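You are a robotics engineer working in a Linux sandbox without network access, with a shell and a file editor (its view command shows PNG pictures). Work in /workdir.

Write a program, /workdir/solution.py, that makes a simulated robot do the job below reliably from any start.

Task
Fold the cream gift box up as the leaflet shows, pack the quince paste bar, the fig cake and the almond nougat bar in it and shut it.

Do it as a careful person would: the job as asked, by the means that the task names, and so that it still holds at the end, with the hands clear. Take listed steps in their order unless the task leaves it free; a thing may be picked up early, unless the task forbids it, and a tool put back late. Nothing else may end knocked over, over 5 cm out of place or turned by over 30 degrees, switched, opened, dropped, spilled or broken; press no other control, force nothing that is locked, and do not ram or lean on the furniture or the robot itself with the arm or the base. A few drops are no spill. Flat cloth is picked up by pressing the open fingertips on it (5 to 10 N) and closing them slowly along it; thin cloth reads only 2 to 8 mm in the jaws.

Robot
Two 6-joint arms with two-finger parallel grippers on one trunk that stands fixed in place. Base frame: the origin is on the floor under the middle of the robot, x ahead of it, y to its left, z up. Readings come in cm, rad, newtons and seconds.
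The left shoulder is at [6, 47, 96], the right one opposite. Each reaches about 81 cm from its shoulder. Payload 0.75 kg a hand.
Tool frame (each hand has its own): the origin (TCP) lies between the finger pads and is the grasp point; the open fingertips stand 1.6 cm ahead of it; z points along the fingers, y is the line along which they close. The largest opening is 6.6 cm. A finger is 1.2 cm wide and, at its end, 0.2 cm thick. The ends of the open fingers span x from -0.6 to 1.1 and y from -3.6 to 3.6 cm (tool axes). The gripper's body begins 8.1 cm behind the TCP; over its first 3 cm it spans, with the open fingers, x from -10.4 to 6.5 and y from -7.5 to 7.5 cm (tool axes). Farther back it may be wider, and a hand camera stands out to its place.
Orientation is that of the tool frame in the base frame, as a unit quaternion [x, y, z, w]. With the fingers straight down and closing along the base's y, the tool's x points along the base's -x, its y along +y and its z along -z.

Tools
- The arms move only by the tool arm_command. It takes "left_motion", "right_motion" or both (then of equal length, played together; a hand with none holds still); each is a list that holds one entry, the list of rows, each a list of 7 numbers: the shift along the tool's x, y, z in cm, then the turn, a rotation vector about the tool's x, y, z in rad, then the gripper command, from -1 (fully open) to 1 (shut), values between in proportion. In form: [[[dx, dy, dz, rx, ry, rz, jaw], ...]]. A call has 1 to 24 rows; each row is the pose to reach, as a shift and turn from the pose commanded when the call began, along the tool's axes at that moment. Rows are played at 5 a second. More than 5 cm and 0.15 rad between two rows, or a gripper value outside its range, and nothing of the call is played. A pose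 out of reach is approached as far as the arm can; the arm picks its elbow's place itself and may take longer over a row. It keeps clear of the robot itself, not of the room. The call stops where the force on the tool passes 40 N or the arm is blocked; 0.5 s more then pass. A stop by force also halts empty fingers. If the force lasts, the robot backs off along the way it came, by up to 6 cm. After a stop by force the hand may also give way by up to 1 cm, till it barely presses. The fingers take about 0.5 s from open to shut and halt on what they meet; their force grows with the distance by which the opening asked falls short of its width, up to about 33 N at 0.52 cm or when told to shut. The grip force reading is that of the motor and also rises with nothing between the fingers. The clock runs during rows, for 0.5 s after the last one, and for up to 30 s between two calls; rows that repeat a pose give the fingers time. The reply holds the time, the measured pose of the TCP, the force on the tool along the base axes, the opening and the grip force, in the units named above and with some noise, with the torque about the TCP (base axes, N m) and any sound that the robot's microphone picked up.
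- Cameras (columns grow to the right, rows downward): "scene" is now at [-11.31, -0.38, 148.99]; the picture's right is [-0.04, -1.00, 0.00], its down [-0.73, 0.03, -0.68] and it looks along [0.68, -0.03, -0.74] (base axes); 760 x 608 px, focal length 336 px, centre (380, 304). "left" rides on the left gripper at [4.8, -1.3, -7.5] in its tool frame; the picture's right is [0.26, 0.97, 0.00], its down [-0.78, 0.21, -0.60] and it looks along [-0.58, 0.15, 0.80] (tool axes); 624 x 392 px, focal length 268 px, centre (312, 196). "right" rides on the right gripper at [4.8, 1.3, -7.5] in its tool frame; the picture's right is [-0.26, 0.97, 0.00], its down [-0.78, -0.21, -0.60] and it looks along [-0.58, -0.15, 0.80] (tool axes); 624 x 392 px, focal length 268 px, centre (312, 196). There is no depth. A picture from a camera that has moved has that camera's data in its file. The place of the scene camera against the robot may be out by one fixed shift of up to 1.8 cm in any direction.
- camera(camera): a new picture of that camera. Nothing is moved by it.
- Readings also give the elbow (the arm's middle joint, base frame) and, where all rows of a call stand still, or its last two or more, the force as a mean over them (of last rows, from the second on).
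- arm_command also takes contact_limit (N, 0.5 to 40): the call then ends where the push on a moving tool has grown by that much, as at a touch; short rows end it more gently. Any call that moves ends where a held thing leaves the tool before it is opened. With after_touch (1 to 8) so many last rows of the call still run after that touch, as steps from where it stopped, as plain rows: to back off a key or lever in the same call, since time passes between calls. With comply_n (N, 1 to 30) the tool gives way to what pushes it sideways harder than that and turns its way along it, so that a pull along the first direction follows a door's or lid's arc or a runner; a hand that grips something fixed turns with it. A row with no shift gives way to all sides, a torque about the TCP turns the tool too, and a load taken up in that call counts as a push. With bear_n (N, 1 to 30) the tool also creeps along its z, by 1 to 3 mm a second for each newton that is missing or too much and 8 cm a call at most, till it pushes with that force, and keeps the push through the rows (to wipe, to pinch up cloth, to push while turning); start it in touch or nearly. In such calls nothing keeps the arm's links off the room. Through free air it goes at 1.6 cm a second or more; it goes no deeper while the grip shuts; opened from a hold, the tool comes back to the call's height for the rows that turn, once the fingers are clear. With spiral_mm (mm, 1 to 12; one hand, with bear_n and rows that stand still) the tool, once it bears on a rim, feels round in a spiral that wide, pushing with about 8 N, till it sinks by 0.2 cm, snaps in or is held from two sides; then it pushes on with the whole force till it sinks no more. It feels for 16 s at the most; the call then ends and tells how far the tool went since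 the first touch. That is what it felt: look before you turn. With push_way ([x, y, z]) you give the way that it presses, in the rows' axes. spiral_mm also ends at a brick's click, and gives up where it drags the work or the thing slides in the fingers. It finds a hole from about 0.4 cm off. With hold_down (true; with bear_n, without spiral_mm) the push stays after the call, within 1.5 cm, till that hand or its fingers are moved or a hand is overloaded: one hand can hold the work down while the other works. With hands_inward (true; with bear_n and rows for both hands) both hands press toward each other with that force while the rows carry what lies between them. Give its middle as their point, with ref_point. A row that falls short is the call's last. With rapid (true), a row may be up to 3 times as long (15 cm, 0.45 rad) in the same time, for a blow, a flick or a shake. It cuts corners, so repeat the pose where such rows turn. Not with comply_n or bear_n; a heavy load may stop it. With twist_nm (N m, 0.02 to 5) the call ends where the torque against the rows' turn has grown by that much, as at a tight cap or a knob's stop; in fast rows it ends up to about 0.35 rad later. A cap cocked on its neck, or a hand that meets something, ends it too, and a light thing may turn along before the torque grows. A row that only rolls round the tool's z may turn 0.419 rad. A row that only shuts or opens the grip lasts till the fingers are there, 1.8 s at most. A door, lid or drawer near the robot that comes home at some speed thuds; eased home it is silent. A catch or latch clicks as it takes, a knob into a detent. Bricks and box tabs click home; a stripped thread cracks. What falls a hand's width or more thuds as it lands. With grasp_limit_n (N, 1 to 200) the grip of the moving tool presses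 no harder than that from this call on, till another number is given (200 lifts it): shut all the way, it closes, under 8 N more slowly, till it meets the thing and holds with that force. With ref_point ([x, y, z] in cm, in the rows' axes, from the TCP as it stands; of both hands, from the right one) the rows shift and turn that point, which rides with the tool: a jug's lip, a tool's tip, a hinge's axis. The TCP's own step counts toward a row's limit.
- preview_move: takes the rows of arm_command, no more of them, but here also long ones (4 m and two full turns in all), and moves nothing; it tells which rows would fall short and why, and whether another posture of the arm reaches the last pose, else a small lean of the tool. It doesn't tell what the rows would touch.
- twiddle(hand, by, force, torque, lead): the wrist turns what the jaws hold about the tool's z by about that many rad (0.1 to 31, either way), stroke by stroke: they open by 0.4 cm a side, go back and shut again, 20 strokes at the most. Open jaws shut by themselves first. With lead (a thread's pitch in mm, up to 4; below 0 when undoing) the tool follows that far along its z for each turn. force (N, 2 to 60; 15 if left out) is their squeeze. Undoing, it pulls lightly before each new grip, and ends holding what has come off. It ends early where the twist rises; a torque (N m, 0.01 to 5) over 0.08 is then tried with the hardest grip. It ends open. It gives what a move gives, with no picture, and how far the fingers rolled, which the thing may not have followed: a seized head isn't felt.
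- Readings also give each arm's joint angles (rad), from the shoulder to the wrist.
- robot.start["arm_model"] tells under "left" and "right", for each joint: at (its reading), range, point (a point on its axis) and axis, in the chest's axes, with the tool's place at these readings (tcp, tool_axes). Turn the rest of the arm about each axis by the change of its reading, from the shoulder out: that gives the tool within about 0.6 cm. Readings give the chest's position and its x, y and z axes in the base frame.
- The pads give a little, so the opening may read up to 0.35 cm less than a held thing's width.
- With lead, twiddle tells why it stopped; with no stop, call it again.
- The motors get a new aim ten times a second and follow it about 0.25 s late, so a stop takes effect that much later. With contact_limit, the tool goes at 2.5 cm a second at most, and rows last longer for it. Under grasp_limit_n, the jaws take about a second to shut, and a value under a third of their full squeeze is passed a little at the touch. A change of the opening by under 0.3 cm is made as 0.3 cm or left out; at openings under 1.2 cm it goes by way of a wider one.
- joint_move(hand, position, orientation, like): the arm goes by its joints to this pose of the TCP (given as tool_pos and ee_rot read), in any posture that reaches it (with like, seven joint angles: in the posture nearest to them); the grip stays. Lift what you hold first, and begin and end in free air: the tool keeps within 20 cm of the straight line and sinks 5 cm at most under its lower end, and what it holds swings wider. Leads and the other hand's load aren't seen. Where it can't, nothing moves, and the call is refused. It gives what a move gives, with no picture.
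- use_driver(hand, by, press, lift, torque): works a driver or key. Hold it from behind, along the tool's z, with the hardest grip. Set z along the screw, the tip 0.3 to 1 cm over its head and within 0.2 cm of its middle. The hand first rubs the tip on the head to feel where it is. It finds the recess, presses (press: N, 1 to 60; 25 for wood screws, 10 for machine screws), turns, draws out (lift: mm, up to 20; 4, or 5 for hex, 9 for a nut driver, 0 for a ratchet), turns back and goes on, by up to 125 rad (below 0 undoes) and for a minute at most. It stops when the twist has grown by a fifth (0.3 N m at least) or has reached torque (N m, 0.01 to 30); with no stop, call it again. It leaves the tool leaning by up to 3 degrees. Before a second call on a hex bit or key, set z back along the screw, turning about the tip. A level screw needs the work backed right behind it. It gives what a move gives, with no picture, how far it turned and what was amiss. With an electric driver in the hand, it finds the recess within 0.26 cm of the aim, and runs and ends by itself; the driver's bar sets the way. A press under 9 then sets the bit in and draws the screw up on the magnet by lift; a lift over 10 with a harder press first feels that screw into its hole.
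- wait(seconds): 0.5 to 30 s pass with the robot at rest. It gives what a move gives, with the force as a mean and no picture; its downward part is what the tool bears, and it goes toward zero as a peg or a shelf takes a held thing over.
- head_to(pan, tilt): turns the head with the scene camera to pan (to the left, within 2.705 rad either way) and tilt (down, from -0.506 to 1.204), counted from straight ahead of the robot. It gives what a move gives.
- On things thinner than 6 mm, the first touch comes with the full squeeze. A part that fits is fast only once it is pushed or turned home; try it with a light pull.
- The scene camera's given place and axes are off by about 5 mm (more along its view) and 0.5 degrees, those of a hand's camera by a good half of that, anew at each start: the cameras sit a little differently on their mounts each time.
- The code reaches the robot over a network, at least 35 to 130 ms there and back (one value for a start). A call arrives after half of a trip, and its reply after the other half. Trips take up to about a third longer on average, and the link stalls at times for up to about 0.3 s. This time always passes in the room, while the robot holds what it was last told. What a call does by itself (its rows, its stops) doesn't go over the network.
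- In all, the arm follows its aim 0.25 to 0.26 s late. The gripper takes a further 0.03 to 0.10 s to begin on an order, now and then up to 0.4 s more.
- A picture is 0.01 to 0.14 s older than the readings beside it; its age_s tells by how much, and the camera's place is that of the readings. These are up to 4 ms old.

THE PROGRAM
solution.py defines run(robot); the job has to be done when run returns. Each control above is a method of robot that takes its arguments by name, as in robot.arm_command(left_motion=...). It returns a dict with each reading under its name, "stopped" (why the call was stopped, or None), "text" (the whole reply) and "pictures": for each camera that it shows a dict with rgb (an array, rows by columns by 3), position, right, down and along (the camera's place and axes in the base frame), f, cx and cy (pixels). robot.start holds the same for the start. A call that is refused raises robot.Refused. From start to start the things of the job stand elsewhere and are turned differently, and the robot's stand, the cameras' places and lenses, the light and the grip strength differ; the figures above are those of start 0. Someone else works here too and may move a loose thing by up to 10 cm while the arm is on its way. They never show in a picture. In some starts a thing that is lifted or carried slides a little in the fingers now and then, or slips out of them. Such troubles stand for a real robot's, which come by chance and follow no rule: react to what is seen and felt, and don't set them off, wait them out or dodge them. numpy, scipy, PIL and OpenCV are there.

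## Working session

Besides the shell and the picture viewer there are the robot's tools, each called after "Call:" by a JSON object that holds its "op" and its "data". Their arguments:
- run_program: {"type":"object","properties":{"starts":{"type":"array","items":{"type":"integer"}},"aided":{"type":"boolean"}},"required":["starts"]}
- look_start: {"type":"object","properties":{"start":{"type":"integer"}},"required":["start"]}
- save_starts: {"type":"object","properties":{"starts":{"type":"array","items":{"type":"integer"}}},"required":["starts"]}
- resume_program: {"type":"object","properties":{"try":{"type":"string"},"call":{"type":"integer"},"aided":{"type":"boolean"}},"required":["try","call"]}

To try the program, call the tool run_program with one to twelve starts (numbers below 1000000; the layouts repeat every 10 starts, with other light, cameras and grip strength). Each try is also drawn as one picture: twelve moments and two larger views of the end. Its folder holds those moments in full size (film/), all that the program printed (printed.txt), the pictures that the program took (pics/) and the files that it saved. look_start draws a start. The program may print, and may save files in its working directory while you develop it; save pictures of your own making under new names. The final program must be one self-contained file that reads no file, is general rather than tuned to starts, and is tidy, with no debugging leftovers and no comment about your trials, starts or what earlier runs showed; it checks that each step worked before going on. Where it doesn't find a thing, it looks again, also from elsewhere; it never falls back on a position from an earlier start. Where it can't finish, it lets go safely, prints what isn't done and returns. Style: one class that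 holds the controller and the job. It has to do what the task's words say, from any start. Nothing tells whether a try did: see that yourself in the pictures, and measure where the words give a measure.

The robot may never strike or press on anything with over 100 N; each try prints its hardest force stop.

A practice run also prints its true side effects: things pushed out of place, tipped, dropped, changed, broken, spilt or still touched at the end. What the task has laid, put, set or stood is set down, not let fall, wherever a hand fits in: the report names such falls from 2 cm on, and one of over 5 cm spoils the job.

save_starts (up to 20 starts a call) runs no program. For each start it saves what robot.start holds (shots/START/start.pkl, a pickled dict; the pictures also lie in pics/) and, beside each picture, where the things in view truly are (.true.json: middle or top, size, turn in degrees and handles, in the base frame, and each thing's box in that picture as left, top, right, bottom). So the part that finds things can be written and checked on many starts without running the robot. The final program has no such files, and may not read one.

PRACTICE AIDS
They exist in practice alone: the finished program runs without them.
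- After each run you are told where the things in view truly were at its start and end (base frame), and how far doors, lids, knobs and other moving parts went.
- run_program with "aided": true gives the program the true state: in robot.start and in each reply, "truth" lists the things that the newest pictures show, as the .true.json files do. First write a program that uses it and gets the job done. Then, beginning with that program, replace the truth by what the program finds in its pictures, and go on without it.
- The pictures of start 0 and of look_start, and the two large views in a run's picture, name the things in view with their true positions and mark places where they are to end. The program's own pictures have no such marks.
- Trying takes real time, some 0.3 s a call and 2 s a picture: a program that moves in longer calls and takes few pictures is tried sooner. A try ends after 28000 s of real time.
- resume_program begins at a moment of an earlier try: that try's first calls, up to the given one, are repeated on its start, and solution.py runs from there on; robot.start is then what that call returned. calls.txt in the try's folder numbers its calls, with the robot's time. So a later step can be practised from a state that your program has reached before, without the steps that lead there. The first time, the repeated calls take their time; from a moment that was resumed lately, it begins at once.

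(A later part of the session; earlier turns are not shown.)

```bash
cd /workdir && cat src/c_fold.py
```

```text
    # ----------------------------------------------------------------------------------- folding

    def outline_in(self, view, folds):
        return silhouette(view, self.in_box_frame(self.camera_pose(view), self.origin, self.yaw), {**self.folds, **folds})

    def confirm(self):
        """Makes sure, just before a hand touches it, that the box is still in its place."""
        view = self.take("scene")
        inside = cv2.erode(self.outline_in(view, {}), np.ones((5, 5), np.uint8))
        bare, card = ((view[key] * inside).sum() for key in ("wood", "card"))
        self.bare = bare / (bare + card + 1)
        if bare > 0.12 * (bare + card) + 40:
            raise Failure("the box has moved")

    def locate(self, view):
        """Finds the box in the scene camera after it may have been pushed some way from where it was."""
        camera, margin, best = self.camera_pose(view), 60, None
        for turn in range(-45, 46, 3):
            mask = silhouette(view, self.in_box_frame(camera, self.origin, self.yaw + turn), self.folds)
            grown = cv2.dilate(mask, np.ones((7, 7), np.uint8))
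            x, y, w, h = cv2.boundingRect(grown)
            shape = np.float32(grown)[y:y + h, x:x + w] - 2 * mask[y:y + h, x:x + w]
            wood = np.pad(view["wood"], margin)[y:y + h + 2 * margin, x:x + w + 2 * margin]
            _, score, _, corner = cv2.minMaxLoc(cv2.matchTemplate(wood, shape, cv2.TM_CCORR))
            if best is None or score > best[0]:
                best = (score, turn, np.array(corner) - margin)
        pixel = project(view, camera, self.origin) + best[2]
        self.origin, self.yaw = on_plane(view, camera, pixel, self.origin[2]), self.yaw + best[1]
        self.track([view], reaches=(5, 4, 3, 2))

    def evidence(self, view):
        """For each pixel, how much it speaks for the box being there: card where the table should be, or wood."""
        pixels = np.dstack(np.mgrid[:view["card"].shape[0], :view["card"].shape[1]][::-1])
        x, y, _ = np.moveaxis(on_plane(view, self.camera_pose(view), pixels, self.origin[2]), -1, 0)
        scale = 1.0 if view["camera"] == "scene" else 0.25
        return scale * (view["card"] * ((x > STAND[0]) & (x < self.far - 1) & (abs(y) < 40)) - view["wood"])

    def inspect(self, *names):
        """Looks at the box with all three cameras, and measures where it is and how far these creases are folded."""
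        self.arrive({hand: self.pose(hand, ASIDE, lean(0, 85), OPEN) for hand in HANDS})
        views = [self.take(camera) for camera in ("scene", *HANDS)]
        self.keep(views, names)
        signs, expected = [self.evidence(view) for view in views], dict(self.folds)
        for _ in range(2):
            self.locate(views[0])
            for name in names:
                self.folds[name] = float(max(range(0, 121, 4), key=lambda fold: sum(
                    (self.outline_in(view, {name: fold}) * sign).sum() for view, sign in zip(views, signs))
                    - 0.5 * abs(fold - expected.get(name, 0))))
        self.track(views, names, reaches=(8, 5, 3, 2))

    def withdraw(self, hand, *steps):
        """Takes the hand away by these steps in the box frame, without turning it."""
        tip = forward(hand, self.goal[hand])[0]
        ways = np.cumsum([(0, 0, 0), *steps], 0) * [HANDS[hand], 1, 1] @ rz(self.yaw).T
        self.move(hand, *[(tip + way, None, None, np.zeros(3)) for way in ways], step=2.5)

    def arrive(self, targets):
        """Takes hands to these waypoints; one that has to turn far does so out at the side of the box."""
        aside = {}
        for hand, (tip, axes, jaw, _) in targets.items():
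            if abs(inverse(hand, tip, axes) - self.goal[hand])[3:].max() > 0.7:
                aside[hand] = (self.pose(hand, ASIDE, np.eye(3))[0], axes, jaw)
        if aside:
            self.move_both({hand: [(target[0],)] for hand, target in aside.items()}, step=4.0)
            self.fly(aside)
        self.fly(targets)

    def hold_down(self, hand, u, v, axes, jaw=0.0, above=8.0):
        """Presses the fingertips on a flat part of the box."""
        def at(z, force=0.0):
            return self.pose(hand, np.array([u, v, CARD + 0.5 * abs(axes[2, 0]) + z]), axes, jaw, push=-force * UP)
        self.arrive({hand: at(above)})
        self.confirm()
        self.move(hand, at(1.0), step=2.0, settle=True)
        self.move(hand, at(0), at(0, HOLD_FORCE), step=0.5)

    def work(self, hand, waypoints, step, share=0.7):
        """Moves one hand while the other holds the box down and takes this share of the push."""
        holder, rows = OTHER[hand], self.rows(hand, waypoints, step)
        brace = [(self.goal[holder], self.jaw[holder], self.push[holder] * UP - share * push * [1, 1, 0])
                 for _, _, push in rows]
        if not self.play({hand: rows, holder: brace}):
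            raise Failure(f"the {hand} hand was stopped")

    def prise(self, hand, edge, outward, axes, radius, angle, force):
        """Lifts a flap off the table by the friction of one fingertip, pressed hard against its edge."""
        way = rz(outward) @ [1, 0, 0]

        def at(out, up, push=(0, 0, 0)):
            point = np.array([*edge, 0.2 * np.hypot(*axes[:2, 2])]) + out * way + up * UP
            return self.pose(hand, point, axes, OPEN, way, push)

        def arc(a, push):
            return at(radius * (cosd(a) - 1), radius * sind(a), -push * (cosd(a) * way + sind(a) * UP))

        self.arrive({hand: at(0.9, 4)})
        self.track([self.take(hand)], reaches=(8, 5, 3, 2), slack=0.3)
        self.move(hand, at(0.85, 0.8), step=1.5, settle=True)
        self.work(hand, [at(0.8, 0), at(0.8, 0, -4 * UP), at(0, 0, -4 * UP)]
                  + [at(0, 0, -4 * UP - force * part * way) for part in (0.2, 0.4, 0.6, 0.8, 1)], 0.25)
        self.work(hand, [at(0, 0, -2 * UP - force * way)] + [arc(a, force) for a in np.linspace(0, angle, 5)], 0.3)
        self.work(hand, [arc(angle, 0), at(1.5, radius * sind(angle))], 1.0)

    def raise_front(self):
        """Prises up the right front ear, slips a finger under it to the front wall and lifts that."""
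        axes = lean(-20, 30, 90)

        def at(u, fold, radius=4.6, inward=0.0, force=0.0):
            point = [u, -HALF_DEPTH, 0.15] + rx(-fold) @ [0, -radius, -0.55 * sind(fold)]
            return self.pose("right", point, axes, OPEN, -UP, force * rx(-fold) @ UP - [inward, 0, 0])

        self.hold_down("left", -3.0, -4.9, lean(22, 50))
        self.prise("right", (15.5, -7.9), 0, lean(0, 78, 90), 5.5, 30, 14)
        self.note("prised", "right front ear", cams=["right"])
        self.arrive({"right": self.pose("right", np.array([17.0, -9.7, 3]), axes, OPEN, -UP)})
        self.move("right", at(16.5, 12, 4.2), settle=True)
        self.work("right", [at(16.2, 0, 4.2), at(10.5, 0), at(10.3, 0, inward=4)], 0.5)
        self.work("right", [at(10.0, 8, inward=7, force=8), at(9.2, 14, inward=7, force=9), at(8.5, 22, inward=6, force=9)], 0.3)
        self.note("under", "front", "right front ear", cams=["right"])
        self.work("right", [at(8.2, fold, inward=2, force=9) for fold in range(30, 61, 10)], 0.8)
        self.note("60", "front", "right front ear", cams=["right"])
        self.work("right", [at(8.2, fold, inward=2, force=9) for fold in range(70, 91, 10)], 0.8)
        self.note("pushed", "front", "right front ear", cams=["right"])
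        self.work("right", [at(8.2, 65), at(8.2, 35), at(8.2, 20), at(17, 20)], 2.0)
        self.folds.update({"front": 42.0, "right front ear": 12.0})
        self.withdraw("left", (2, 2, 9), (18, 0, 2))
        self.withdraw("right", (4, 0, 8))

    def on_front(self, fold, jaw, radius=2.9, shift=(0, 0, 0), force=0.0):
        """The right hand's waypoint with its jaws astride the front wall."""
        point = np.add([5.8, -HALF_DEPTH, CARD / 2], shift) + rx(-fold) @ [0, -radius, 0]
        return self.pose("right", point, rx(90 - fold) @ ry(20) @ lean(-90, 90, -90), jaw, push=-force * UP)

    def check_pinch(self, hand, layers=1):
        if self.width(hand) < (layers - 0.75) * CARD:
            raise Failure(f"the {hand} hand has missed the card")

    def pinch_front(self):
        """Takes the box by its front wall and sets it square in front of the robot; returns the wall's fold."""
        fold = max(self.folds["front"], 78)
        shift = (0, -3.0 * sind(max(70 - self.folds["front"], 0)), 0)
        jaw, deep = (4.0, 2.8) if self.latched else (5.6, 2.0)
        self.arrive({"right": self.on_front(fold, jaw, 9.0, shift)})
        self.confirm()
        self.move("right", self.on_front(fold, jaw, deep, shift), step=1.5)
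        self.move("right", self.on_front(fold, 0.0, deep + 0.4, shift), self.on_front(fold, 0.0, 2.9, shift), hold=2)
        self.note("pinched %.2f" % self.width("right"), "front")
        self.check_pinch("right")
        self.origin, self.yaw = np.array([WORK_X, 0.0, self.origin[2]]), WORK_YAW
        self.move("right", self.on_front(fold, 0.0), step=1.0)
        return fold

    def release_front(self, fold):
        self.move("right", self.on_front(fold, 0.0), step=1.5)
        self.move("right", self.on_front(fold, 4.0), self.on_front(fold, 4.0), self.on_front(fold, 4.0, 9.0))

    def fold_front(self):
        """Bends the front wall far over the floor, so that it springs back to nearly upright."""
        self.move("right", *[self.on_front(fold, 0.0, force=4) for fold in np.linspace(self.pinch_front(), 140, 7)], hold=1)
        self.note("turned", "front")
        self.move("right", *[self.on_front(fold, 0.0) for fold in range(124, 73, -10)])
        self.release_front(74)
        self.folds["front"] = 72.0
        self.note("rest", "front")

    def fold_back(self):
        """Lifts the box by its front wall to get the jaws round a wing of the lid, and swings the back wall up by that."""
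        def on_wing(fold, jaw, force=0.0):
            normal, bend = rx(fold) @ UP, np.interp(fold, (15, 60), (35, 18))
            point = rx(fold) @ ([9.2, 11.8, 0] + ry(-bend) @ [0.4, 0, 0]) + [0, HALF_DEPTH, 0]
            axes = rx(min(fold, 85)) @ ry(-bend) @ lean(np.interp(fold, (15, 70), (0, 18)), 0, 90)
            return self.pose("left", point, axes, jaw, -normal, force * normal)

        def on_lid(fold, u=8.0, force=0.0):
            normal = rx(fold) @ UP
            point = rx(fold) @ [u, 11.0, -np.interp(fold, (85, 150), (0, 0.6))] + [0, HALF_DEPTH, 0]
            slant, bend = np.interp(fold, (60, 100, 145), (16, 18, 38)), np.interp(fold, (60, 145), (10, 0))
            return self.pose("left", point, rx(min(fold, 85)) @ ry(-bend) @ lean(slant, 0, 90), OPEN, -normal, force * normal)

        def under(u, z):
            return self.pose("left", np.array([u, 17.5, z]), lean(0, 35, 90), 5.6, -UP)

        self.pinch_front()
        self.move("right", self.on_front(78, 0.0, shift=9 * UP), step=2.0)
        self.arrive({"left": under(17.5, 3.5)})
        self.move("left", under(16.5, 0.5), under(9.8, 0.5), step=1.5)
        self.note("under", "front", "back", "left wing")
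        self.move("right", self.on_front(82, 0.0), step=1.5)
        self.move("left", under(9.8, 1.2), on_wing(8, 0.0), hold=2)
        self.note("pinched %.2f" % self.width("left"), "front", "back", "left wing")
        self.release_front(84)
        self.check_pinch("left")
        self.folds.update({"back": 8.0, "left wing": 30.0})
        self.hold_down("right", 0, -0.5, lean(-10, 55))
        self.work("left", [on_wing(8, 1.5)] + [on_wing(fold, 2.0, force=3) for fold in range(20, 91, 10)], 1.5)
        self.note("pushed", "back", "lid", "left wing")
        self.work("left", [on_wing(fold, 3.0) for fold in range(80, 39, -10)], 2.5)
        self.folds.update({"back": 44.0, "left wing": 18.0})
        self.withdraw("right", (0, 0, 8))
        self.hold_down("right", 14.5, -1.5, lean(0, 45), 3.4)
        self.work("left", [on_lid(40)] + [on_lid(fold, force=3) for fold in range(56, 157, 10)] + [on_lid(160, force=9)] * 3, 1.5)
        self.note("pushed", "back", "lid", "left wing", "front")
        self.work("left", [on_lid(fold) for fold in range(150, 69, -10)] + [on_lid(70, 17.5)], 2.5)
        self.folds["back"] = 81.0
        self.note("back done", "back", "lid", "left wing", "front")
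        self.withdraw("right", (0, 0, 8))

    def fold_ears(self, hand):
        """Pushes the ears on one side far inward, while the other hand holds the box down by its flat side."""
        self.hold_down(OTHER[hand], 14.0, 0.0, lean(0, 45), OPEN)
        for wall, side in (("back", 1), ("front", -1)):
            def at(angle, reach=3.9):
                turn, shift = panel_frames({**self.folds, f"right {wall} ear": angle})[f"right {wall} ear"]
                point = [9.98 + reach, side * np.interp(angle, (40, 150), (8.9, 7.1)), -0.15]
                return self.pose(hand, turn @ point + shift, lean(-10 * side, 34, 25 - 10 * side))
            self.arrive({hand: at(-25, 8.5)})
            self.work(hand, [at(-25, 4.6)] + [at(angle) for angle in range(-10, 156, 15)], 1.0)
            self.note("pushed", wall, f"{hand} {wall} ear")
            self.work(hand, [at(angle) for angle in (120, 95, 70)] + [at(50, 9)], 2.0)
            self.folds[f"{hand} {wall} ear"] = 75.0
        self.withdraw(OTHER[hand], (0, 0, 8))

    def on_side(self, hand, folds, elevation, jaw, finger, radius, force=0.0, drag=0.0):
        """The waypoint with one fingertip on the outside of a side's inner wall, at these folds of its three creases."""
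        turn, shift = panel_frames(dict(zip(("right outer", "right top", "right inner"), folds)))["right inner"]
        axes = rx(np.interp(elevation, (45, 62, 85), (0, 7, 21))) @ lean(0, elevation, 90)
        return self.pose(hand, turn @ [16.3 + radius, -1.4, -0.1] + shift, axes, jaw, finger * np.array([1, 0, -1]),
                         turn @ [drag, 0, force])

    def hold_floor(self, hand):
        self.hold_down(hand, 3.5, -1.0, lean(-24, 62, 160))

    def raise_side(self, hand):
        """Prises up the edge of a side, slips a finger under it and swings the side upright."""
        names = [f"{hand} {part}" for part in ("outer", "top", "inner", "front ear", "back ear")] + ["front", "back"]

        def under(u, z, force=0.0):
            return self.pose(hand, np.array([u, 0, z]), lean(0, 28, 90), OPEN, -UP, -force * UP)

        self.hold_floor(OTHER[hand])
        self.prise(hand, (21.6, 0), 0, lean(0, 80, 90), 5.7, 50, 14)
        self.note("prised", *names[:3])
        self.arrive({hand: under(23.5, 3.5)})
        self.move(hand, under(23.2, 1.0), step=1.5, settle=True)
        self.work(hand, [under(23.0, 0.2), under(22.9, 0.2, 4), under(22.8, 0.2, 4), under(19.3, 0.2, 3)], 0.5)
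        self.work(hand, [self.on_side(hand, (outer, outer / 12, outer / 12), 28, OPEN, 1, 3.2, 2) for outer in range(10, 91, 10)], 1.5)
        self.note("up", *names)
        self.work(hand, [self.on_side(hand, (outer, 0, 0), 28, OPEN, 1, 3.2) for outer in (70, 50, 35)]
                  + [self.on_side(hand, (30, 0, 0), 35, OPEN, 1, 9.5)], 2.5)
        self.folds[f"{hand} outer"] = 43.0
        self.withdraw(OTHER[hand], (2, -1, 9))
        self.withdraw(hand, (0, 0, 6))

    def roll_side(self, hand):
        """Pushes a side upright with one finger, just above its top strip so that the strip bends first."""
        names = [f"{hand} {part}" for part in ("outer", "top", "inner")] + ["front", "back"]
        start = (min(self.folds[f"{hand} outer"] - 9, 34), 0, 0)
        self.arrive({hand: self.on_side(hand, start, 35, 4.2, -1, 9.5)})
        self.work(hand, [self.on_side(hand, start, 35, 4.2, -1, 1.8)]
                  + [self.on_side(hand, (outer, 5, 8), 35, 4.2, -1, 2.6 - outer / 53, 2) for outer in range(45, 91, 15)], 1.5)
        self.note(f"upright {self.tipbox(hand)}", *names)
        self.work(hand, [self.on_side(hand, (90, top, 14 + top / 3), 35, 4.2, -1, 0.9, 11) for top in (10, 22, 34, 46)], 0.3)
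        self.work(hand, [(None, None, None, -10 * UP)], 0.3)
        self.folds.update({f"{hand} outer": 89.0, f"{hand} top": 46.0, f"{hand} inner": 25.0,
                           f"{hand} front ear": 89.0, f"{hand} back ear": 89.0})
        self.note(f"level {self.tipbox(hand)}", *names)

    def lock_side(self, hand, rocking=((),)):
        """Rolls the inner wall down over the ears, squeezes it upright and slides its tabs into their slots.

        While the top strip is being pressed down, the other hand passes through the waypoints in rocking.
        """
        names = [f"{hand} {part}" for part in ("outer", "top", "inner")] + ["front", "back"]

        def at(top, inner, elevation, jaw, radius, force=0.0, drag=0.0):
            return self.on_side(hand, (90, top, inner), elevation, jaw, -1, radius, force, drag)

        self.move_both({hand: [at(66, 28, 31, 4.2, 1.0, 14, 4), at(98, 22, 29, 4.2, 1.0, 20, 16)], OTHER[hand]: rocking}, step=0.3, hold=1)
        self.note(f"top {self.tipbox(hand)}", *names)
        self.move(hand, at(85, 30, 40, 4.5, 1.0, 10, 6), at(85, 35, 88, 4.5, 1.3, 8, 6), step=0.5)
        self.note(f"turned {self.tipbox(hand)}", *names)
        self.move(hand, at(98, 36, 90, 4.5, 1.6, 7, 6), at(98, 44, 93, 4.5, 2.8, 4, 4),
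                  at(98, 53, 97, 4.2, 4.1, 2, 3), at(98, 58, 97, 3.8, 4.1, 2), step=0.3)
        self.note("astride", *names)
        self.clicks = 0
        self.move(hand, at(84, 80, 97, 2.8, 4.1, 0, -2), at(68, 103, 97, 2.0, 4.1, 0, -2), step=0.3)
        self.move(hand, (*at(64, 116, 97, 1.45, 4.1)[:2], 0.0, np.zeros(3)), hold=4)
        self.note("squeezed %.2f" % self.width(hand), *names)
        tip, axes, _, _ = at(70, 110, 92, 1.0, 3.0)
        for grip in (8, 12, 16, 16):
            self.move(hand, (tip, axes, None, np.zeros(3)), hold=3, step=0.2, grasp_limit_n=3)
            self.move(hand, (tip,), hold=3, grasp_limit_n=grip)
            self.note("gripped %.2f %s" % (self.width(hand), self.tipbox(hand)), *names)
            self.move(hand, (tip - 0.3 * UP, None, None, -1.7 * grip * UP), hold=2, step=0.2)
            if self.clicks < 2:
                self.move(OTHER[hand], *rocking)
            self.note("slid %.2f %s" % (self.width(hand), self.tipbox(hand)), *names)
            if self.clicks >= 2:
                self.latched.add(hand)
                break
        self.move(hand, (tip, None, 3.0, np.zeros(3)), hold=2, grasp_limit_n=200)
        self.move(hand, (tip + 5 * UP, None, 4.0), (tip + 8 * UP, None, OPEN), step=2.0)
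        self.folds.update({f"{hand} outer": 90.0, f"{hand} top": 82.0, f"{hand} inner": 98.0})
        self.note("released", *names)

    def press_ears(self, hand):
        """Holds the front and back walls upright by laying a finger across the top edge of either ear.

        Returns waypoints that rock the hand, so that at some moment it bears on both ears alike.
        """
        names = ["front", "back", f"{hand} front ear", f"{hand} back ear"]

        def at(fold, above=0.0, force=0.0, tilt=0.0):
            turn, shift = panel_frames({"back": fold, "right back ear": 80})["right back ear"]
            u, v, z = turn @ [13.9, 10.13, CARD / 2] + shift
            axes = lean(0, 30, tilt)
            return self.pose(hand, [u, 0.3, z + above] + axes @ [-1.0, 0, 2.0], axes, 2 * v - 1.7, push=-force * UP)

        self.arrive({hand: at(69, 4)})
        self.move(hand, at(69, 1), step=1.5, settle=True)
        self.move(hand, at(69), at(69, force=12), step=0.5)
        self.note("touch", *names, cams=[hand])
        self.move(hand, *[at(fold, force=14) for fold in range(72, 91, 3)], hold=1)
        self.note("pressed", *names, cams=[hand])
        self.folds.update(front=90.0, back=89.0)
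        return [at(90, force=14, tilt=tilt) for tilt in (5, 10, 14, 7, 0, -7, -14, -10, -5, 0)]

    def close_side(self, hand):
        """Rolls a side over the ears and latches it; for the first one, the other hand holds the walls upright."""
        holder = OTHER[hand]
        if self.latched:
            self.hold_floor(holder)
            self.roll_side(hand)
            self.lock_side(hand)
        else:
            self.pinch_front()
            self.move(holder, self.on_front(91, 0.0), self.on_front(91, 0.0, force=HOLD_FORCE), step=0.5)
            self.folds["front"] = 90.0
            self.note("held", "front", "back")
            self.roll_side(hand)
            self.release_front(86)
            self.note("let go", "front", "back", f"{hand} outer", f"{hand} top")
            self.mark("level")
            self.lock_side(hand, self.press_ears(holder))
        self.withdraw(holder, (0, -1, 9))
        self.folds.update(front=88.0, back=88.0)
```

```bash
cd /workdir && cat src/d_pack.py src/e_shut.py src/f_job.py src/z_dev.py
```

```text
    # ----------------------------------------------------------------------------------- packets

    def see_packet(self, name, view, near=(42.0, 0.0), span=58.0):
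        """The packet's x, y and yaw, or None."""
        pose, top = self.camera_pose(view), self.origin[2] + PACKET[2]
        score, place = match_packet(view, pose, name, np.array([*near[:2], top]), span, 0.5, range(0, 180, 15))
        if score > 0.6:
            score, place = match_packet(view, pose, name, np.array([*place[:2], top]), 1.0, 0.1,
                                        place[2] + np.arange(-15, 16, 1.5))
        return place if score > 0.82 else None

    def find_packets(self):
        """Finds the packets with the scene camera; for one that is hidden, the hands go and look as well."""
        found = {}
        for spot in (None, (27, -42), (38, -22), (48, -36), (24, -26)):
            if spot:
                self.fly({hand: (*self.room_pose(hand, (*spot, 25), -165, 80), OPEN) for hand in HANDS})
            for camera in ("scene", *HANDS) if spot else ("scene",):
                view = self.take(camera)
                places = {name: self.see_packet(name, view) for name in WRAPPERS if name not in found}
                found.update({name: place for name, place in places.items() if place is not None})
                if len(found) == len(WRAPPERS):
                    return found
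        raise Failure(" and ".join(f"the {name}" for name in WRAPPERS if name not in found) + " cannot be found")

    def has_room(self, tip, axes):
        """Whether the hand keeps off the robot's stand and the leaflet."""
        x, y, z = (tip + (HAND_CORNERS - TIP) @ axes.T).T
        return not (((x < STAND[0] + 1.5) & (z < STAND[1] + 1.5)) | ((x > self.far - 1.5) & (abs(y) < 30))).any()

    def plan_carry(self, hand, place, target, holds, into_box):
        """Waypoints from the packet's place to the target, with the first of these holds that the arm can keep."""
        start, end = (np.array([*point[:2], self.origin[2] + 0.8]) for point in (place, target))
        beside = self.pose(hand, np.array([23.0, 0.0, 0.8]), np.eye(3))[0]
        least = wrap(target[2] - place[2], 180)
        for hold, turn in itertools.product(holds, sorted((least, least - 180, least + 180), key=abs)[:2]):
            way = [(start + part * ((beside if into_box else end) - start) + 2.5 * UP,
                    rz(target[2] - (1 - part) * turn) @ hold) for part in np.linspace(0, 1, 6)]
            if into_box:
                way += [(beside + 6.9 * UP, way[-1][1]), (end + 6.9 * UP, way[-1][1])]
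            way = [(start, way[0][1]), *way, (end + CARD * into_box * UP, way[-1][1])]
            try:
                q = np.array([inverse(hand, tip + z * UP, axes) for tip, axes in way for z in (0, 9)])
            except OutOfReach:
                continue
            if (abs(np.diff(q, axis=0)).max() < 1.0 and abs(q[:, 5]).max() < 2.8 and q[:, 1].max() < 1.12
                    and q[:, 4].min() > 0.25 and all(self.has_room(tip, axes) for tip, axes in way)):
                return way
        raise OutOfReach(f"the {hand} hand has no way to carry a packet there")

    def pick(self, hand, name, place, axes):
        """Looks at the packet from close by and takes it gently by its long sides; False if it is not there."""
        def over(height):
            return np.array([*place[:2], self.origin[2] + height])

        self.fly({hand: (over(12), axes, OPEN)})
        for _ in range(4):
            self.move(hand, (over(5), axes, OPEN), step=2.0, settle=True)
            seen = self.see_packet(name, self.take(hand), place, 7.0)
            if seen is None or abs(wrap(seen[2] - place[2], 180)) > 12:
                break
            axes, shift, place = rz(wrap(seen[2] - place[2], 180)) @ axes, np.hypot(*(seen - place)[:2]), seen
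            if shift < 1.2:
                self.move(hand, (over(3), axes), (over(0.8),), step=1.0, settle=True)
                self.move(hand, (None, None, 0.0), hold=7, grasp_limit_n=3.5)
                if abs(self.width(hand) - PACKET[1]) < 0.6:
                    return True
                break
        self.move(hand, (None, None, OPEN), (forward(hand, self.goal[hand])[0] + 9 * UP,), grasp_limit_n=200)
        return False

    def carry(self, name, place, target, holds, into_box=False):
        """Takes a packet from its place to the target (x, y, yaw); False if it did not get there."""
        hand = "left" if place[1] > 0 else "right"
        way = self.plan_carry(hand, place, target, holds, into_box)
        if not self.pick(hand, name, place, way[0][1]):
            return False
        tip, down = forward(hand, self.goal[hand])[0], way[-1][0]
        held = (self.move(hand, (tip + 2.5 * UP,), *way[2:-1], step=2.0, settle=True) and self.width(hand) > PACKET[1] - 0.6
                and self.move(hand, (down + 1.5 * UP,), step=1.0, settle=True) and self.move(hand, (down,), step=0.5, hold=1))
        self.move(hand, (None, None, PACKET[1] + 0.6), hold=2)
        self.move(hand, (forward(hand, self.goal[hand])[0] + 9 * UP,), step=2.0)
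        self.move(hand, (None, None, OPEN), grasp_limit_n=200)
        return held

    def clear_room(self):
        """Lays the packets out of the way of the hands and of the blank, turned so that they can be carried into the box."""
        holds = [rz(flip) @ rx(tilt) @ ry(slant) @ FINGERS_DOWN for tilt in (0, 10, -10, 20, -20)
                 for slant in (0, 15, -15, 30, -30) for flip in (0, 180)]
        for _ in range(9):
            places = self.find_packets()
            astray = [name for name, (x, y, yaw) in places.items()
                      if not (len(self.latched) == 2 and self.holds(places[name])) and not (42 < abs(y) < 52 and 31 < x < 59 and abs(wrap(yaw - np.copysign(50, y), 180)) < 20)]
            if not astray:
                return places
            name = astray[0]
            spots = [np.array([x, *np.copysign((46, 50), places[name][1])]) for x in range(34, 57)]
            target = min(spots, key=lambda spot: abs(spot[0] - places[name][0]) + 100 * sum(
                max(0, 11 - np.hypot(*(spot - place)[:2])) for other, place in places.items() if other != name))
            self.carry(name, places[name], target, holds)
            self.park()
        raise Failure("the packets could not be laid out of the way")

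    def in_box(self, place):
        """A place on the table as u and v in the box frame."""
        return (rz(-self.yaw) @ np.array([*(place - self.origin)[:2], 0.0]))[:2]

    def holds(self, place):
        return (abs(self.in_box(place)) < (9.5, 5.5)).all()

    def pack(self):
        """Lays the packets side by side in the box."""
        for _ in range(9):
            self.park()
            places = self.clear_room()
            self.locate(self.take("scene"))
            packed = {name: self.in_box(place) for name, place in places.items() if self.holds(place)}
            if len(packed) == len(places):
                return
            name = max(set(places) - set(packed), key=lambda name: places[name][1])
            slot = next(u for u in SLOTS if all(abs(u - other[0]) > 2.7 for other in packed.values()))
            target = np.array([*self.at([slot, 0.35, 0])[:2], self.yaw + 90])
            self.carry(name, places[name], target, [rz(-90) @ lean(-90, 75, 180)], into_box=True)
            self.withdraw("left" if places[name][1] > 0 else "right", (16, -3, 2))
        raise Failure("the packets could not all be packed")

    # ---------------------------------------------------------------------------------- shutting

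    def on_lid(self, hand, fold, point, axes, jaw=0.0, finger=(0, 0, 0), push=(0, 0, 0)):
        """A waypoint that rides on the lid: point and axes are counted from its hinge, with the lid upright."""
        return self.pose(hand, LID_HINGE + rx(fold) @ point, rx(fold) @ axes, jaw, rx(fold) @ finger, push)

    def hold_lid(self, hand):
        """Pinches the upright lid from the side, across a wing that still lies in its plane."""
        def at(u, jaw, force=0.0):
            return self.on_lid(hand, 0, [u, -0.15, 7.6], lean(0, 12, 180), jaw, push=-force * UP)

        self.arrive({hand: at(17, OPEN)})
        self.confirm()
        self.move(hand, at(6.5, OPEN), step=1.5, settle=True)
        self.move(hand, at(6.5, 0.0), hold=3)
        self.check_pinch(hand)
        self.move(hand, at(6.5, 0.0, 12))
        self.note("held %.2f" % self.width(hand), "lid", "left wing")

    def on_flap(self, hand, crease, outward, axes, fold, radius, force=0.0):
        """The waypoint with the front finger on the back of a flap of the lid, and the other one behind the lid."""
        normal = cosd(fold) * FRONT - sind(fold) * outward
        point = crease + radius * (cosd(fold) * outward + sind(fold) * FRONT) - 0.3 * normal
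        return self.on_lid(hand, 0, point, axes, np.clip(1.2 - point[1], 0, OPEN), FRONT, force * normal)

    def fold_tuck(self, hand):
        """Creases the tuck flap by pushing it forward from behind."""
        def at(fold, radius, force=0.0):
            return self.on_flap(hand, np.array([-2.0, -0.3, 11.17]), UP, lean(0, 55), fold, radius, force)

        self.arrive({hand: at(-22, 7.0)})
        self.work(hand, [at(-30, 4.6), at(-10, 4.3)] + [at(fold, 4.4, 8) for fold in range(0, 31, 15)], 0.5, 1.3)
        self.note("30", "lid", "tuck")
        self.work(hand, [at(fold, 4.3, 7) for fold in range(45, 76, 15)], 0.5, 1.3)
        self.note("75", "lid", "tuck")
        self.work(hand, [at(fold, 4.0, 7) for fold in range(90, 121, 15)], 0.5)
        self.note("120", "lid", "tuck")
        self.work(hand, [at(fold, 4.0) for fold in (105, 80, 55)] + [at(35, 7.0)], 1.5)
        self.folds["tuck"] = 57.0
        self.note("rest", "lid", "tuck")

    def fold_wing(self, hand):
        """Pushes a wing forward from behind and keeps it pinched flat against the lid."""
        def at(fold, radius=3.6, force=0.0):
            return self.on_flap(hand, np.array([9.2, 0, 7.2]), np.array([1, 0, 0]), lean(0, 20, 180), fold, radius, force)

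        self.arrive({hand: at(-18, 8.0)})
        self.work(hand, [at(-30), at(-5)] + [at(fold, force=4) for fold in range(0, 166, 15)], 0.7)
        self.work(hand, [(*at(178, 3.0)[:2], 0.0, np.zeros(3))] * 4, 0.6)
        self.folds[f"{hand} wing"] = 172.0
        self.note("flat %.2f" % self.width(hand), "lid", f"{hand} wing", "tuck")
        self.check_pinch(hand, 2)
        self.move(hand, (None, None, None, -12 * UP))

    def let_go_lid(self, hand):
        """Opens the jaws that hold the lid's edge a little and draws them out to the side."""
        tip, axes = forward(hand, self.goal[hand])
        self.move(hand, *[(tip - back * axes[:, 2], axes, jaw, np.zeros(3))
                          for back, jaw in ((0, 1.8), (0, 1.8), (3, 2.2), (6, 3.0), (11, 3.0))], step=1.0)

    def on_wing(self, hand, fold, push):
        """The waypoint with a flat wing and the lid between the jaws."""
        return self.on_lid(hand, fold, [6.2, -0.15, 7.2], lean(0, 20, 180), push=push)

    def lower_lid(self):
        """Swings the lid half shut with both wings held flat, so that they come down inside the side walls."""
        self.move_both({hand: [self.on_wing(hand, fold, -8 * UP) for fold in range(0, 46, 5)] for hand in HANDS}, step=1.0)
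        self.folds["lid"] = 45.0
        self.note("half", "lid", "tuck")
        self.let_go_lid("right")
        self.folds["right wing"] = 88.0
        self.note("right out", "lid", "right wing")

    def tuck_in(self):
        """The left hand lowers the lid while the right one holds the tuck flap in, so that it passes behind the front wall."""
        axes = lean(-85, 47)

        def on_tuck(lid, fold, radius=3.2, force=0.0):
            normal = rx(lid + fold) @ FRONT
            point = LID_HINGE + rx(lid) @ [-3.0, 0, 11.17] + rx(lid + fold) @ [0, 0.45, radius]
            return self.pose("right", point, axes, push=force * normal)

        def on_top(lid, above=0.0, force=0.0):
            return self.pose("right", LID_HINGE + rx(lid) @ [0, 0.5 + above, 9.6], axes, push=-force * UP)

        def both(steps):
            self.move_both({"right": [on_tuck(lid, fold, np.interp(lid, (60, 71), (3.2, 2.6)), 7) for lid, fold in steps],
                            "left": [self.on_wing("left", lid, -5 * UP - 5 * rx(lid + fold) @ FRONT) for lid, fold in steps]},
                           step=9.0)

        self.arrive({"right": on_tuck(45, 15, 5.5)})
        self.move("right", on_tuck(45, 30, 3.6), on_tuck(45, 50), step=0.8)
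        self.note("touch", "lid", "tuck")
        both([(45, fold) for fold in range(55, 121, 5)])
        self.note("bent", "lid", "tuck")
        both([(lid, 120) for lid in range(47, 62, 2)])
        self.note("61", "lid", "tuck")
        both([(lid, 120) for lid in range(62, 71)])
        self.note("70", "lid", "tuck")
        self.move_both({"right": [on_tuck(70, 100, 2.4), on_tuck(70, 65, 2.2), on_tuck(70, 10, 2.0), on_top(70, 1.8), on_top(70)],
                        "left": [self.on_wing("left", 70, -5 * UP)]}, step=0.8)
        self.note("on top", "lid", "tuck")
        self.let_go_lid("left")
        self.note("left out", "lid", "tuck", "left wing")
        self.move("right", on_top(80, force=4), on_top(90, force=4), step=0.4)
        self.note("90", "lid", "tuck")
        self.move("right", on_top(90, force=18), hold=2)
        self.note("home", "lid", "tuck")
        self.withdraw("right", (0, 0, 3), (0, 0, 6))
        self.folds.update({"lid": 90.0, "tuck": 90.0, "left wing": 90.0})
        self.note("free", "lid", "tuck", "left wing", "right wing")

    def shut(self):
        self.hold_lid("left")
        self.fold_tuck("right")
        self.fold_wing("right")
        self.let_go_lid("left")
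        self.fold_wing("left")
        self.lower_lid()
        self.mark("half")
        self.tuck_in()
        self.withdraw("left", (4, 0, 8))

    # --------------------------------------------------------------------------------------- job

    def back_off(self):
        """Lets go of whatever the hands touch and draws them back along their fingers, then upward."""
        paths = {}
        for hand in HANDS:
            self.resync(hand)
            tip, axes = self.where(hand)
            jaw = min(self.width(hand) + 1.5, OPEN)
            for back in (8, 5, 2, 0):
                try:
                    paths[hand] = self.rows(hand, [(tip, axes, jaw), (tip,), (tip - back * axes[:, 2],),
                                                   (tip - back * axes[:, 2] + back * UP,)], 1.5)
                    break
                except OutOfReach:
                    continue
        self.play(paths, grasp_limit_n=200)

    def achieve(self, goal, done, step, *creases):
        """Does a step, looks at these creases and repeats the step until the goal is reached."""
        for _ in range(2):
            if done():
                return
            try:
                step()
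            except Failure as trouble:
                print(f"{goal}: {trouble}")
                self.back_off()
            self.inspect(*creases)
            self.mark(goal)
        if not done():
            raise Failure(f"{goal} is not done")

    def bend(self, goal, least, step, *creases):
        self.achieve(goal, lambda: all(self.folds.get(name, 0) > least for name in creases), step, *creases)

    def fold_up(self):
        self.bend("raising the front wall", 22, self.raise_front, "front")
        self.bend("folding the front wall", 54, self.fold_front, "front")
        self.bend("folding the back wall", 50, self.fold_back, "back")
        for hand in HANDS:
            self.bend(f"folding the {hand} ears", 45, lambda: self.fold_ears(hand), f"{hand} front ear", f"{hand} back ear")
        for hand in HANDS:
            self.bend(f"raising the {hand} side", 22, lambda: self.raise_side(hand), f"{hand} outer")
            self.achieve(f"latching the {hand} side", lambda: hand in self.latched, lambda: self.close_side(hand),
                         f"{hand} outer", "front", "back")


import os, pickle, base64, time, traceback
np.set_printoptions(precision=2,suppress=True,linewidth=200)
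def short(n): return n.replace('right ','R').replace('left ','L').replace('front ear','fe').replace('back ear','be')
class Counter:
    def __init__(s,r,n): s.r=r; s.n=n; s.start=r.start; s.Refused=r.Refused; s.T={}; s.seen=[]; s.fresh=set(); s.f=open('log.txt','w'); s.note(r.start)
    def note(s,r):
        if r.get('truth') and r.get('pictures'):
            s.seen=[]
            for t in r['truth']:
                n=t['name'].replace('cream gift box ','').replace('cream gift box','box').replace(' wall','').replace('lid wing','wing').replace(' flap',''); s.T[n]=t; s.seen.append(n); s.fresh.add(n)
    def __getattr__(s,k):
        def f(**kw):
            s.n+=1; r=getattr(s.r,k)(**kw)
            if k!='camera': s.fresh=set()
            s.note(r)
            extra=[l for l in r.get('text','').split('\n') if l.strip() and not l.startswith(('stops so','t:','left_','right_','chest','head','left joints','right joints','truth'))]
            if k!='camera' and (extra or r.get('stopped')): print(f'   #{s.n} TEXT',str(extra)[:300],file=s.f); s.f.flush()
            return r
        return f
class Dev(BoxPacker):
    def log(s,*a): print(f"#{s.robot.n} {s.reading['t']:.0f}s",*a,file=s.robot.f); s.robot.f.flush()
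    def mark(s,name):
        name=name.replace('the ','').replace(' ','_')
        while os.path.exists(f'state_{name}.pkl') and not getattr(s,'dry',0): name+='+'
        st={k:v for k,v in s.__dict__.items() if k not in('robot','reading','dry','VERB','note') and not callable(v)}
        pickle.dump((s.robot.n,st),open(f'state_{name}.pkl','wb')); s.log('MARK',name)
    def truth(s,tag='',cam='scene',take=True):
        if take: s.take(cam)
        T=s.robot.T
        if 'box' in T:
            b=T['box']; s.log('TRUE',tag,b['centre'],b['yaw'],b['tilt'],{n:round(T[n]['now']) for n in s.robot.seen if 'now' in T[n] and abs(T[n]['now'])>1.5})
    def note(s,tag,*names,cams=('scene',)):
        for c in cams: s.robot.camera(camera=c)
        T=s.robot.T
        def derive():
            b=T.get('box',{})
            for w,sg in (('front',-1),('back',1)):
                if w in s.robot.fresh or not b or b['centre']==0: continue
                es=[]
                for h in HANDS:
                    n=f'{h} {w} ear'
                    if n in s.robot.fresh:
                        v=sg*(rz(-b['yaw'])@(np.array(T[n]['centre'])-b['centre']))[1]-5.75; bb=2.75*sind(T[n]['now'])
                        es.append(np.degrees(np.arccos(np.clip(v/np.hypot(2.68,bb),-1,1))-np.arctan2(bb,2.68)))
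                if es: T[w]={'now':np.mean(es)+0.0,'derived':1}; s.robot.fresh.add(w)
        for c in HANDS:
            if any(n not in s.robot.fresh for n in names): derive()
            if any(n not in s.robot.fresh for n in names): s.robot.camera(camera=c)
        derive(); b=T.get('box',{})
        s.log('  ',tag,' '.join(short(n)+':'+(('~' if 'derived' in T[n] else '')+str(round(T[n]['now'])) if n in s.robot.fresh else '?') for n in names),'box',b.get('centre'),b.get('yaw'),*(['tilt',b['tilt']] if b.get('tilt') else []),'F',np.int32(rz(-s.yaw)@s.reading['left_contact_force']),np.int32(rz(-s.yaw)@s.reading['right_contact_force']))
    def confirm(s):
        try: super().confirm()
        except Failure: s.truth('MOVED bare %.2f'%s.bare,take=False); raise
        if s.bare>0.06: s.report('confirm bare %.2f'%s.bare,())
    def keep(s,views,names):
        if getattr(s,'dry',0): return
        st={k:s.__dict__[k] for k in('origin','yaw','folds','offset','mount_error','far')}
        pickle.dump(([{k:(np.uint8(v.clip(0,255)) if k in('red','green','blue','card','wood') else v) for k,v in w.items()} for w in views],names,st,{n:s.robot.T[n] for n in s.robot.fresh}),open(f'insp_{s.robot.n}.pkl','wb'))
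    def inspect(s,*names): super().inspect(*names); s.report('INSPECT',names)
    def report(s,tag,free):
        T=s.robot.T; b=T.get('box')
        if b and b['centre']!=0: s.log('  ',tag,'at',s.origin[:2].round(1),'err',s.origin[:2]-b['centre'][:2],round(s.yaw-b['yaw'],1),' '.join(f"{short(k)}:{s.folds.get(k,0):.0f}/{round(T[k]['now']) if k in s.robot.fresh else '?'}" for k in s.folds if k in free or k in s.robot.fresh and abs(T[k]['now']-s.folds[k])>7))
    VERB=False; DATA=[]
    def play(s,paths,**k):
        ok=super().play(paths,**k)
        for h in paths: s.DATA.append((h,s.aim[h].copy(),s.joints(h),s.reading[h+'_contact_force'],s.reading.get(h+'_torque'),s.push[h]))
        return ok
    def work(s,h,*a,**k):
        super().work(h,*a,**k)
        if s.VERB:
            t,R=s.where(h); g,G=forward(h,s.goal[h]); B=rz(-s.yaw)
            s.log('      w goal',B@(g-s.origin),'err',B@(t-g),'rot',np.round(B@np.degrees(to_rotvec(R@G.T)),1),'push',np.round(B@s.push[h]),'F',np.round(B@s.reading[h+'_contact_force']),'holder err',B@(s.where(OTHER[h])[0]-forward(OTHER[h],s.goal[OTHER[h]])[0]),np.round(B@s.reading[OTHER[h]+'_contact_force']))
    def see_packet(s,name,view,*a):
        p=super().see_packet(name,view,*a); t=s.robot.T.get(name)
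        if p is None: s.log('   see',name[:3],view['camera'],'None',t and t['centre'])
        elif t and a: s.log('   see',name[:3],view['camera'],'err',p[:2]-t['centre'][:2],round(wrap(p[2]-t['yaw'],180),1))
        return p
    def pick(s,hand,name,*a):
        ok=super().pick(hand,name,*a); s.log('pick',name[:3],ok,'width',s.width(hand),'grip',s.reading.get(hand+'_grip_force')); return ok
    def carry(s,name,place,target,*a,**k):
        ok=super().carry(name,place,target,*a,**k); s.robot.camera(camera='scene'); t=s.robot.T.get(name,{}); s.log('carry',name[:3],ok,place,'->',target,'true',t.get('centre'),t.get('yaw'),t.get('tilt')); return ok
    def tipbox(s,h): return rz(-s.yaw)@(s.where(h)[0]-s.origin)
    def calibrate(s):
        t=time.process_time(); fit=super().calibrate()
        s.log('CAL n',{c:sum(x['camera']==c for x in s.sightings) for c in s.mount_error},'chi %.2f max %.1f'%(np.sqrt(np.mean(fit.fun[30:]**2)),abs(fit.fun).max()),'box',s.origin,round(s.yaw,1),'cpu %.1f'%(time.process_time()-t))
        s.truth('cal',take=False)
    def drag(s,points,middle,turn):
        s.log('DRAG from',s.origin[:2],round(s.yaw),'turn %.0f'%turn,'to',middle[:2],{h:p[:2].tolist() for h,p in points.items()},'far',s.far); super().drag(points,middle,turn)
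def run(robot):
    n,st=pickle.loads(base64.b64decode(STATE)) if STATE else (0,{})
    b=Dev(Counter(robot,n)); b.__dict__.update(st); b.VERB=False
    b.__dict__.setdefault('latched',set())
    import builtins; globals()['print']=lambda *a,**k: builtins.print(*a,**k) if k else b.log('PRINT',*a)
    try: script(b)
    except Exception: b.log('FAILED',traceback.format_exc()[-700:])
```

```bash
cd /workdir && cat dev/edge.py; echo ------; cat dev/insp.py; echo ------; cat dev/mk.py; echo -----; cat dev/full.py; echo -----; cat dev/logs.sh; echo; ls dev; ls runs | tail -30; nproc
```

```text
import sys,glob,pickle,os
sys.path.insert(0,'/workdir/dev'); from insp import *
def table_of(f):
    start=f.split('/')[-2].split('_')[1]
    for s in [os.path.dirname(f)]+sorted(glob.glob(f'/workdir/runs/*_{start}'))[::-1]:
        for p in glob.glob(s+'/state_*.pkl'):
            st=pickle.load(open(p,'rb'))[1]
            if 'table' in st: return st['table']
def family(name):
    out=[name]
    for n,p in PANELS.items():
        if p[0] in out: out.append(n)
    return out
def edges(view):
    return [gaussian_filter(np.log(view['blue']+20),1.0,order=o) for o in((0,1),(1,0))]
def edge_score(b,view,grad,folds,name,tol):
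    own=np.isin(RIM_OWNER,[list(PANELS).index(n) for n in family(name)])
    pose=b.in_box_frame(b.camera_pose(view),b.origin,b.yaw); F={**b.folds,**folds}
    a,c=(project(view,pose,folded(F,RIM[own,0]+k*RIM[own,1],RIM_OWNER[own])) for k in(0,0.4))
    t=np.nan_to_num(c-a); L=np.linalg.norm(t,axis=1); n=t[:,::-1]*[1,-1]/(L[:,None]+1e-9)
    line=a[:,None]+n[:,None]*np.arange(-tol,tol+.1,1.0)[:,None]
    gx,gy=(sample(g,line) for g in grad)
    s=(abs(gx*n[:,:1]+gy*n[:,1:])-0.5*abs(gx*n[:,1:]-gy*n[:,:1])).max(1).clip(0,0.04)/0.04
    return (s*np.minimum(L,1.0)).sum()
def evid(b,view):
    pixels = np.dstack(np.mgrid[:view["card"].shape[0], :view["card"].shape[1]][::-1])
    x,y,_=np.moveaxis(on_plane(view,b.camera_pose(view),pixels,b.origin[2]),-1,0)
    front=b.table[:,0,0].min()+2.5
    return (1.0 if view['camera']=='scene' else .25)*(view['card']*((x>front)&(x<b.far-1)&(abs(y)<40))-view['wood'])
if __name__=='__main__':
  for f in sys.argv[1:]:
    b,views,names,T=load(f); b.table=table_of(f); exp=dict(b.folds); b.locate(views[0]); b.track(views,(),reaches=(5,3,2))
    G=[edges(v) for v in views]; S=[evid(b,v) for v in views]; out=[]
    for name in names:
        A=np.arange(0,121,3)
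        e=np.array([[edge_score(b,v,g,{name:a},name,1 if v['camera']=='scene' else 2) for a in A] for v,g in zip(views,G)])
        s=np.array([sum((b.outline_in(v,{name:a})*w).sum() for v,w in zip(views,S)) for a in A])
        E=e.sum(0); k=E.argmax(); far=abs(A-A[k])>15; ks=s.argmax(); fs=abs(A-A[ks])>15
        out.append(f"{name.replace(' ','')[:10]} true {T.get(name,{}).get('now','?')} exp {exp.get(name,0):.0f} edge {A[k]}(+{E[k]-E[far].max():.0f}) sil {A[ks]}(+{s[ks]-s[fs].max():.0f})")
    print(f[5:8],f[14],f[-7:-4],' | '.join(out))
------
# usage: insp.py file.pkl [redo]  -> draws the three views with the fitted outline
import sys,glob,pickle,os
src=''.join(open(p).read() for p in sorted(glob.glob('/workdir/src/[a-y]_*.py'))); exec(src)
np.set_printoptions(precision=2,suppress=True,linewidth=200)
def load(f):
    views,names,st,T=pickle.load(open(f,'rb'))
    views=[{k:(np.float32(v) if k in('red','green','blue','card','wood') else v) for k,v in w.items()} for w in views]
    b=BoxPacker.__new__(BoxPacker); b.__dict__.update(st); b.folds=dict(b.folds); b.latched=set()
    V={v['camera']:v for v in views}; b.take=lambda c:V[c]; b.arrive=lambda *a:0; b.keep=lambda *a:0
    return b,views,names,T
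def draw(b,views):
    ims=[]
    for v in views:
        im=np.uint8(np.dstack([v['blue'],v['green'],v['red']])); m=b.outline_in(v,{})
        cs,_=cv2.findContours(m,cv2.RETR_LIST,cv2.CHAIN_APPROX_NONE); im=im.copy(); cv2.drawContours(im,cs,-1,(255,0,0),1)
        if v['camera']=='scene': im=cv2.resize(im[130:376,240:520],None,fx=392/246,fy=392/246)[:392]
        else: im=im[:,80:544]
        ims.append(im)
    return np.hstack(ims)
if __name__=='__main__':
    rows=[]
    for f in sys.argv[1:]:
        b,views,names,T=load(f); b.inspect(*names); print(f,{n:(round(b.folds[n]),T.get(n,{}).get('now')) for n in names}); rows.append(draw(b,views))
    cv2.imwrite('/workdir/v/b.png',np.vstack(rows))
------
# usage: mk.py script.py [run state]
import sys,glob,base64,pickle
parts=sorted(glob.glob('/workdir/src/[a-z]_*.py')); st=''
if len(sys.argv)>2:
    d=glob.glob('/workdir/runs/'+sys.argv[2]+'*')[0]; raw=open(f'{d}/state_{sys.argv[3]}.pkl','rb').read(); st=base64.b64encode(raw).decode(); print(d.split('/')[-1],'call',pickle.loads(raw)[0])
src=''.join(open(p).read() for p in parts)+f'\nSTATE={st!r}\n'+open(sys.argv[1]).read()
compile(src,'solution.py','exec'); open('/workdir/solution.py','w').write(src)
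-----
def script(b):
    b.prepare(); b.mark('ready'); b.fold_up(); b.pack(); b.mark('packed'); b.inspect('lid'); b.shut(); b.inspect('lid','tuck'); b.park(); b.note('END','lid','tuck','left wing','right wing')
-----
# usage: logs.sh [prefix] [grep pattern]
p=${1:-$(ls /workdir/runs | tail -1 | cut -c1-3)}; [ "$p" = "-" ] && p=$(ls /workdir/runs | tail -1 | cut -c1-3)
for d in /workdir/runs/${p}_*; do echo "== $(basename $d)"; grep -E "${2:-.}" $d/log.txt | cut -c1-260; done

base.py
base2.py
dat.py
dry.py
e1.py
e2.py
e3.py
e4.py
e4b.py
e5.py
e6.py
e7.py
e8.py
edge.py
end.py
fing.pkl
full.py
geo.py
geo2.py
hand.py
insp.py
last.sh
logs.sh
mk.py
mont.py
ov.py
p1.py
p2.py
s1.py
s10.py
s11.py
s12.py
s13.py
s14.py
s15.py
s16.py
s17.py
s18.py
s19.py
s2.py
s20.py
s21.py
s22.py
s23.py
s24.py
s3.py
s4.py
s5.py
s6.py
s7.py
s8.py
s9.py
sc.py
scan.py
stiff.py
t1.py
t10.py
t11.py
t12.py
t13.py
t14.py
t2.py
t3.py
t4.py
t5.py
t6.py
t7.py
t8.py
t9.py
tips.py
tr.py
vis0.py
040_start7
041_start7
042_start7
043_start7
044_start7
045_start7
046_start7
047_start7
048_start7
049_start7
050_start7
051_start7
052_start7
053_start7
054_start7
055_start7
056_start7
057_start7
058_start0
058_start3
058_start8
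059_start8
060_start8
061_start8
062_start8
063_start8
064_start8
065_start8
066_start8
067_start8
2
```

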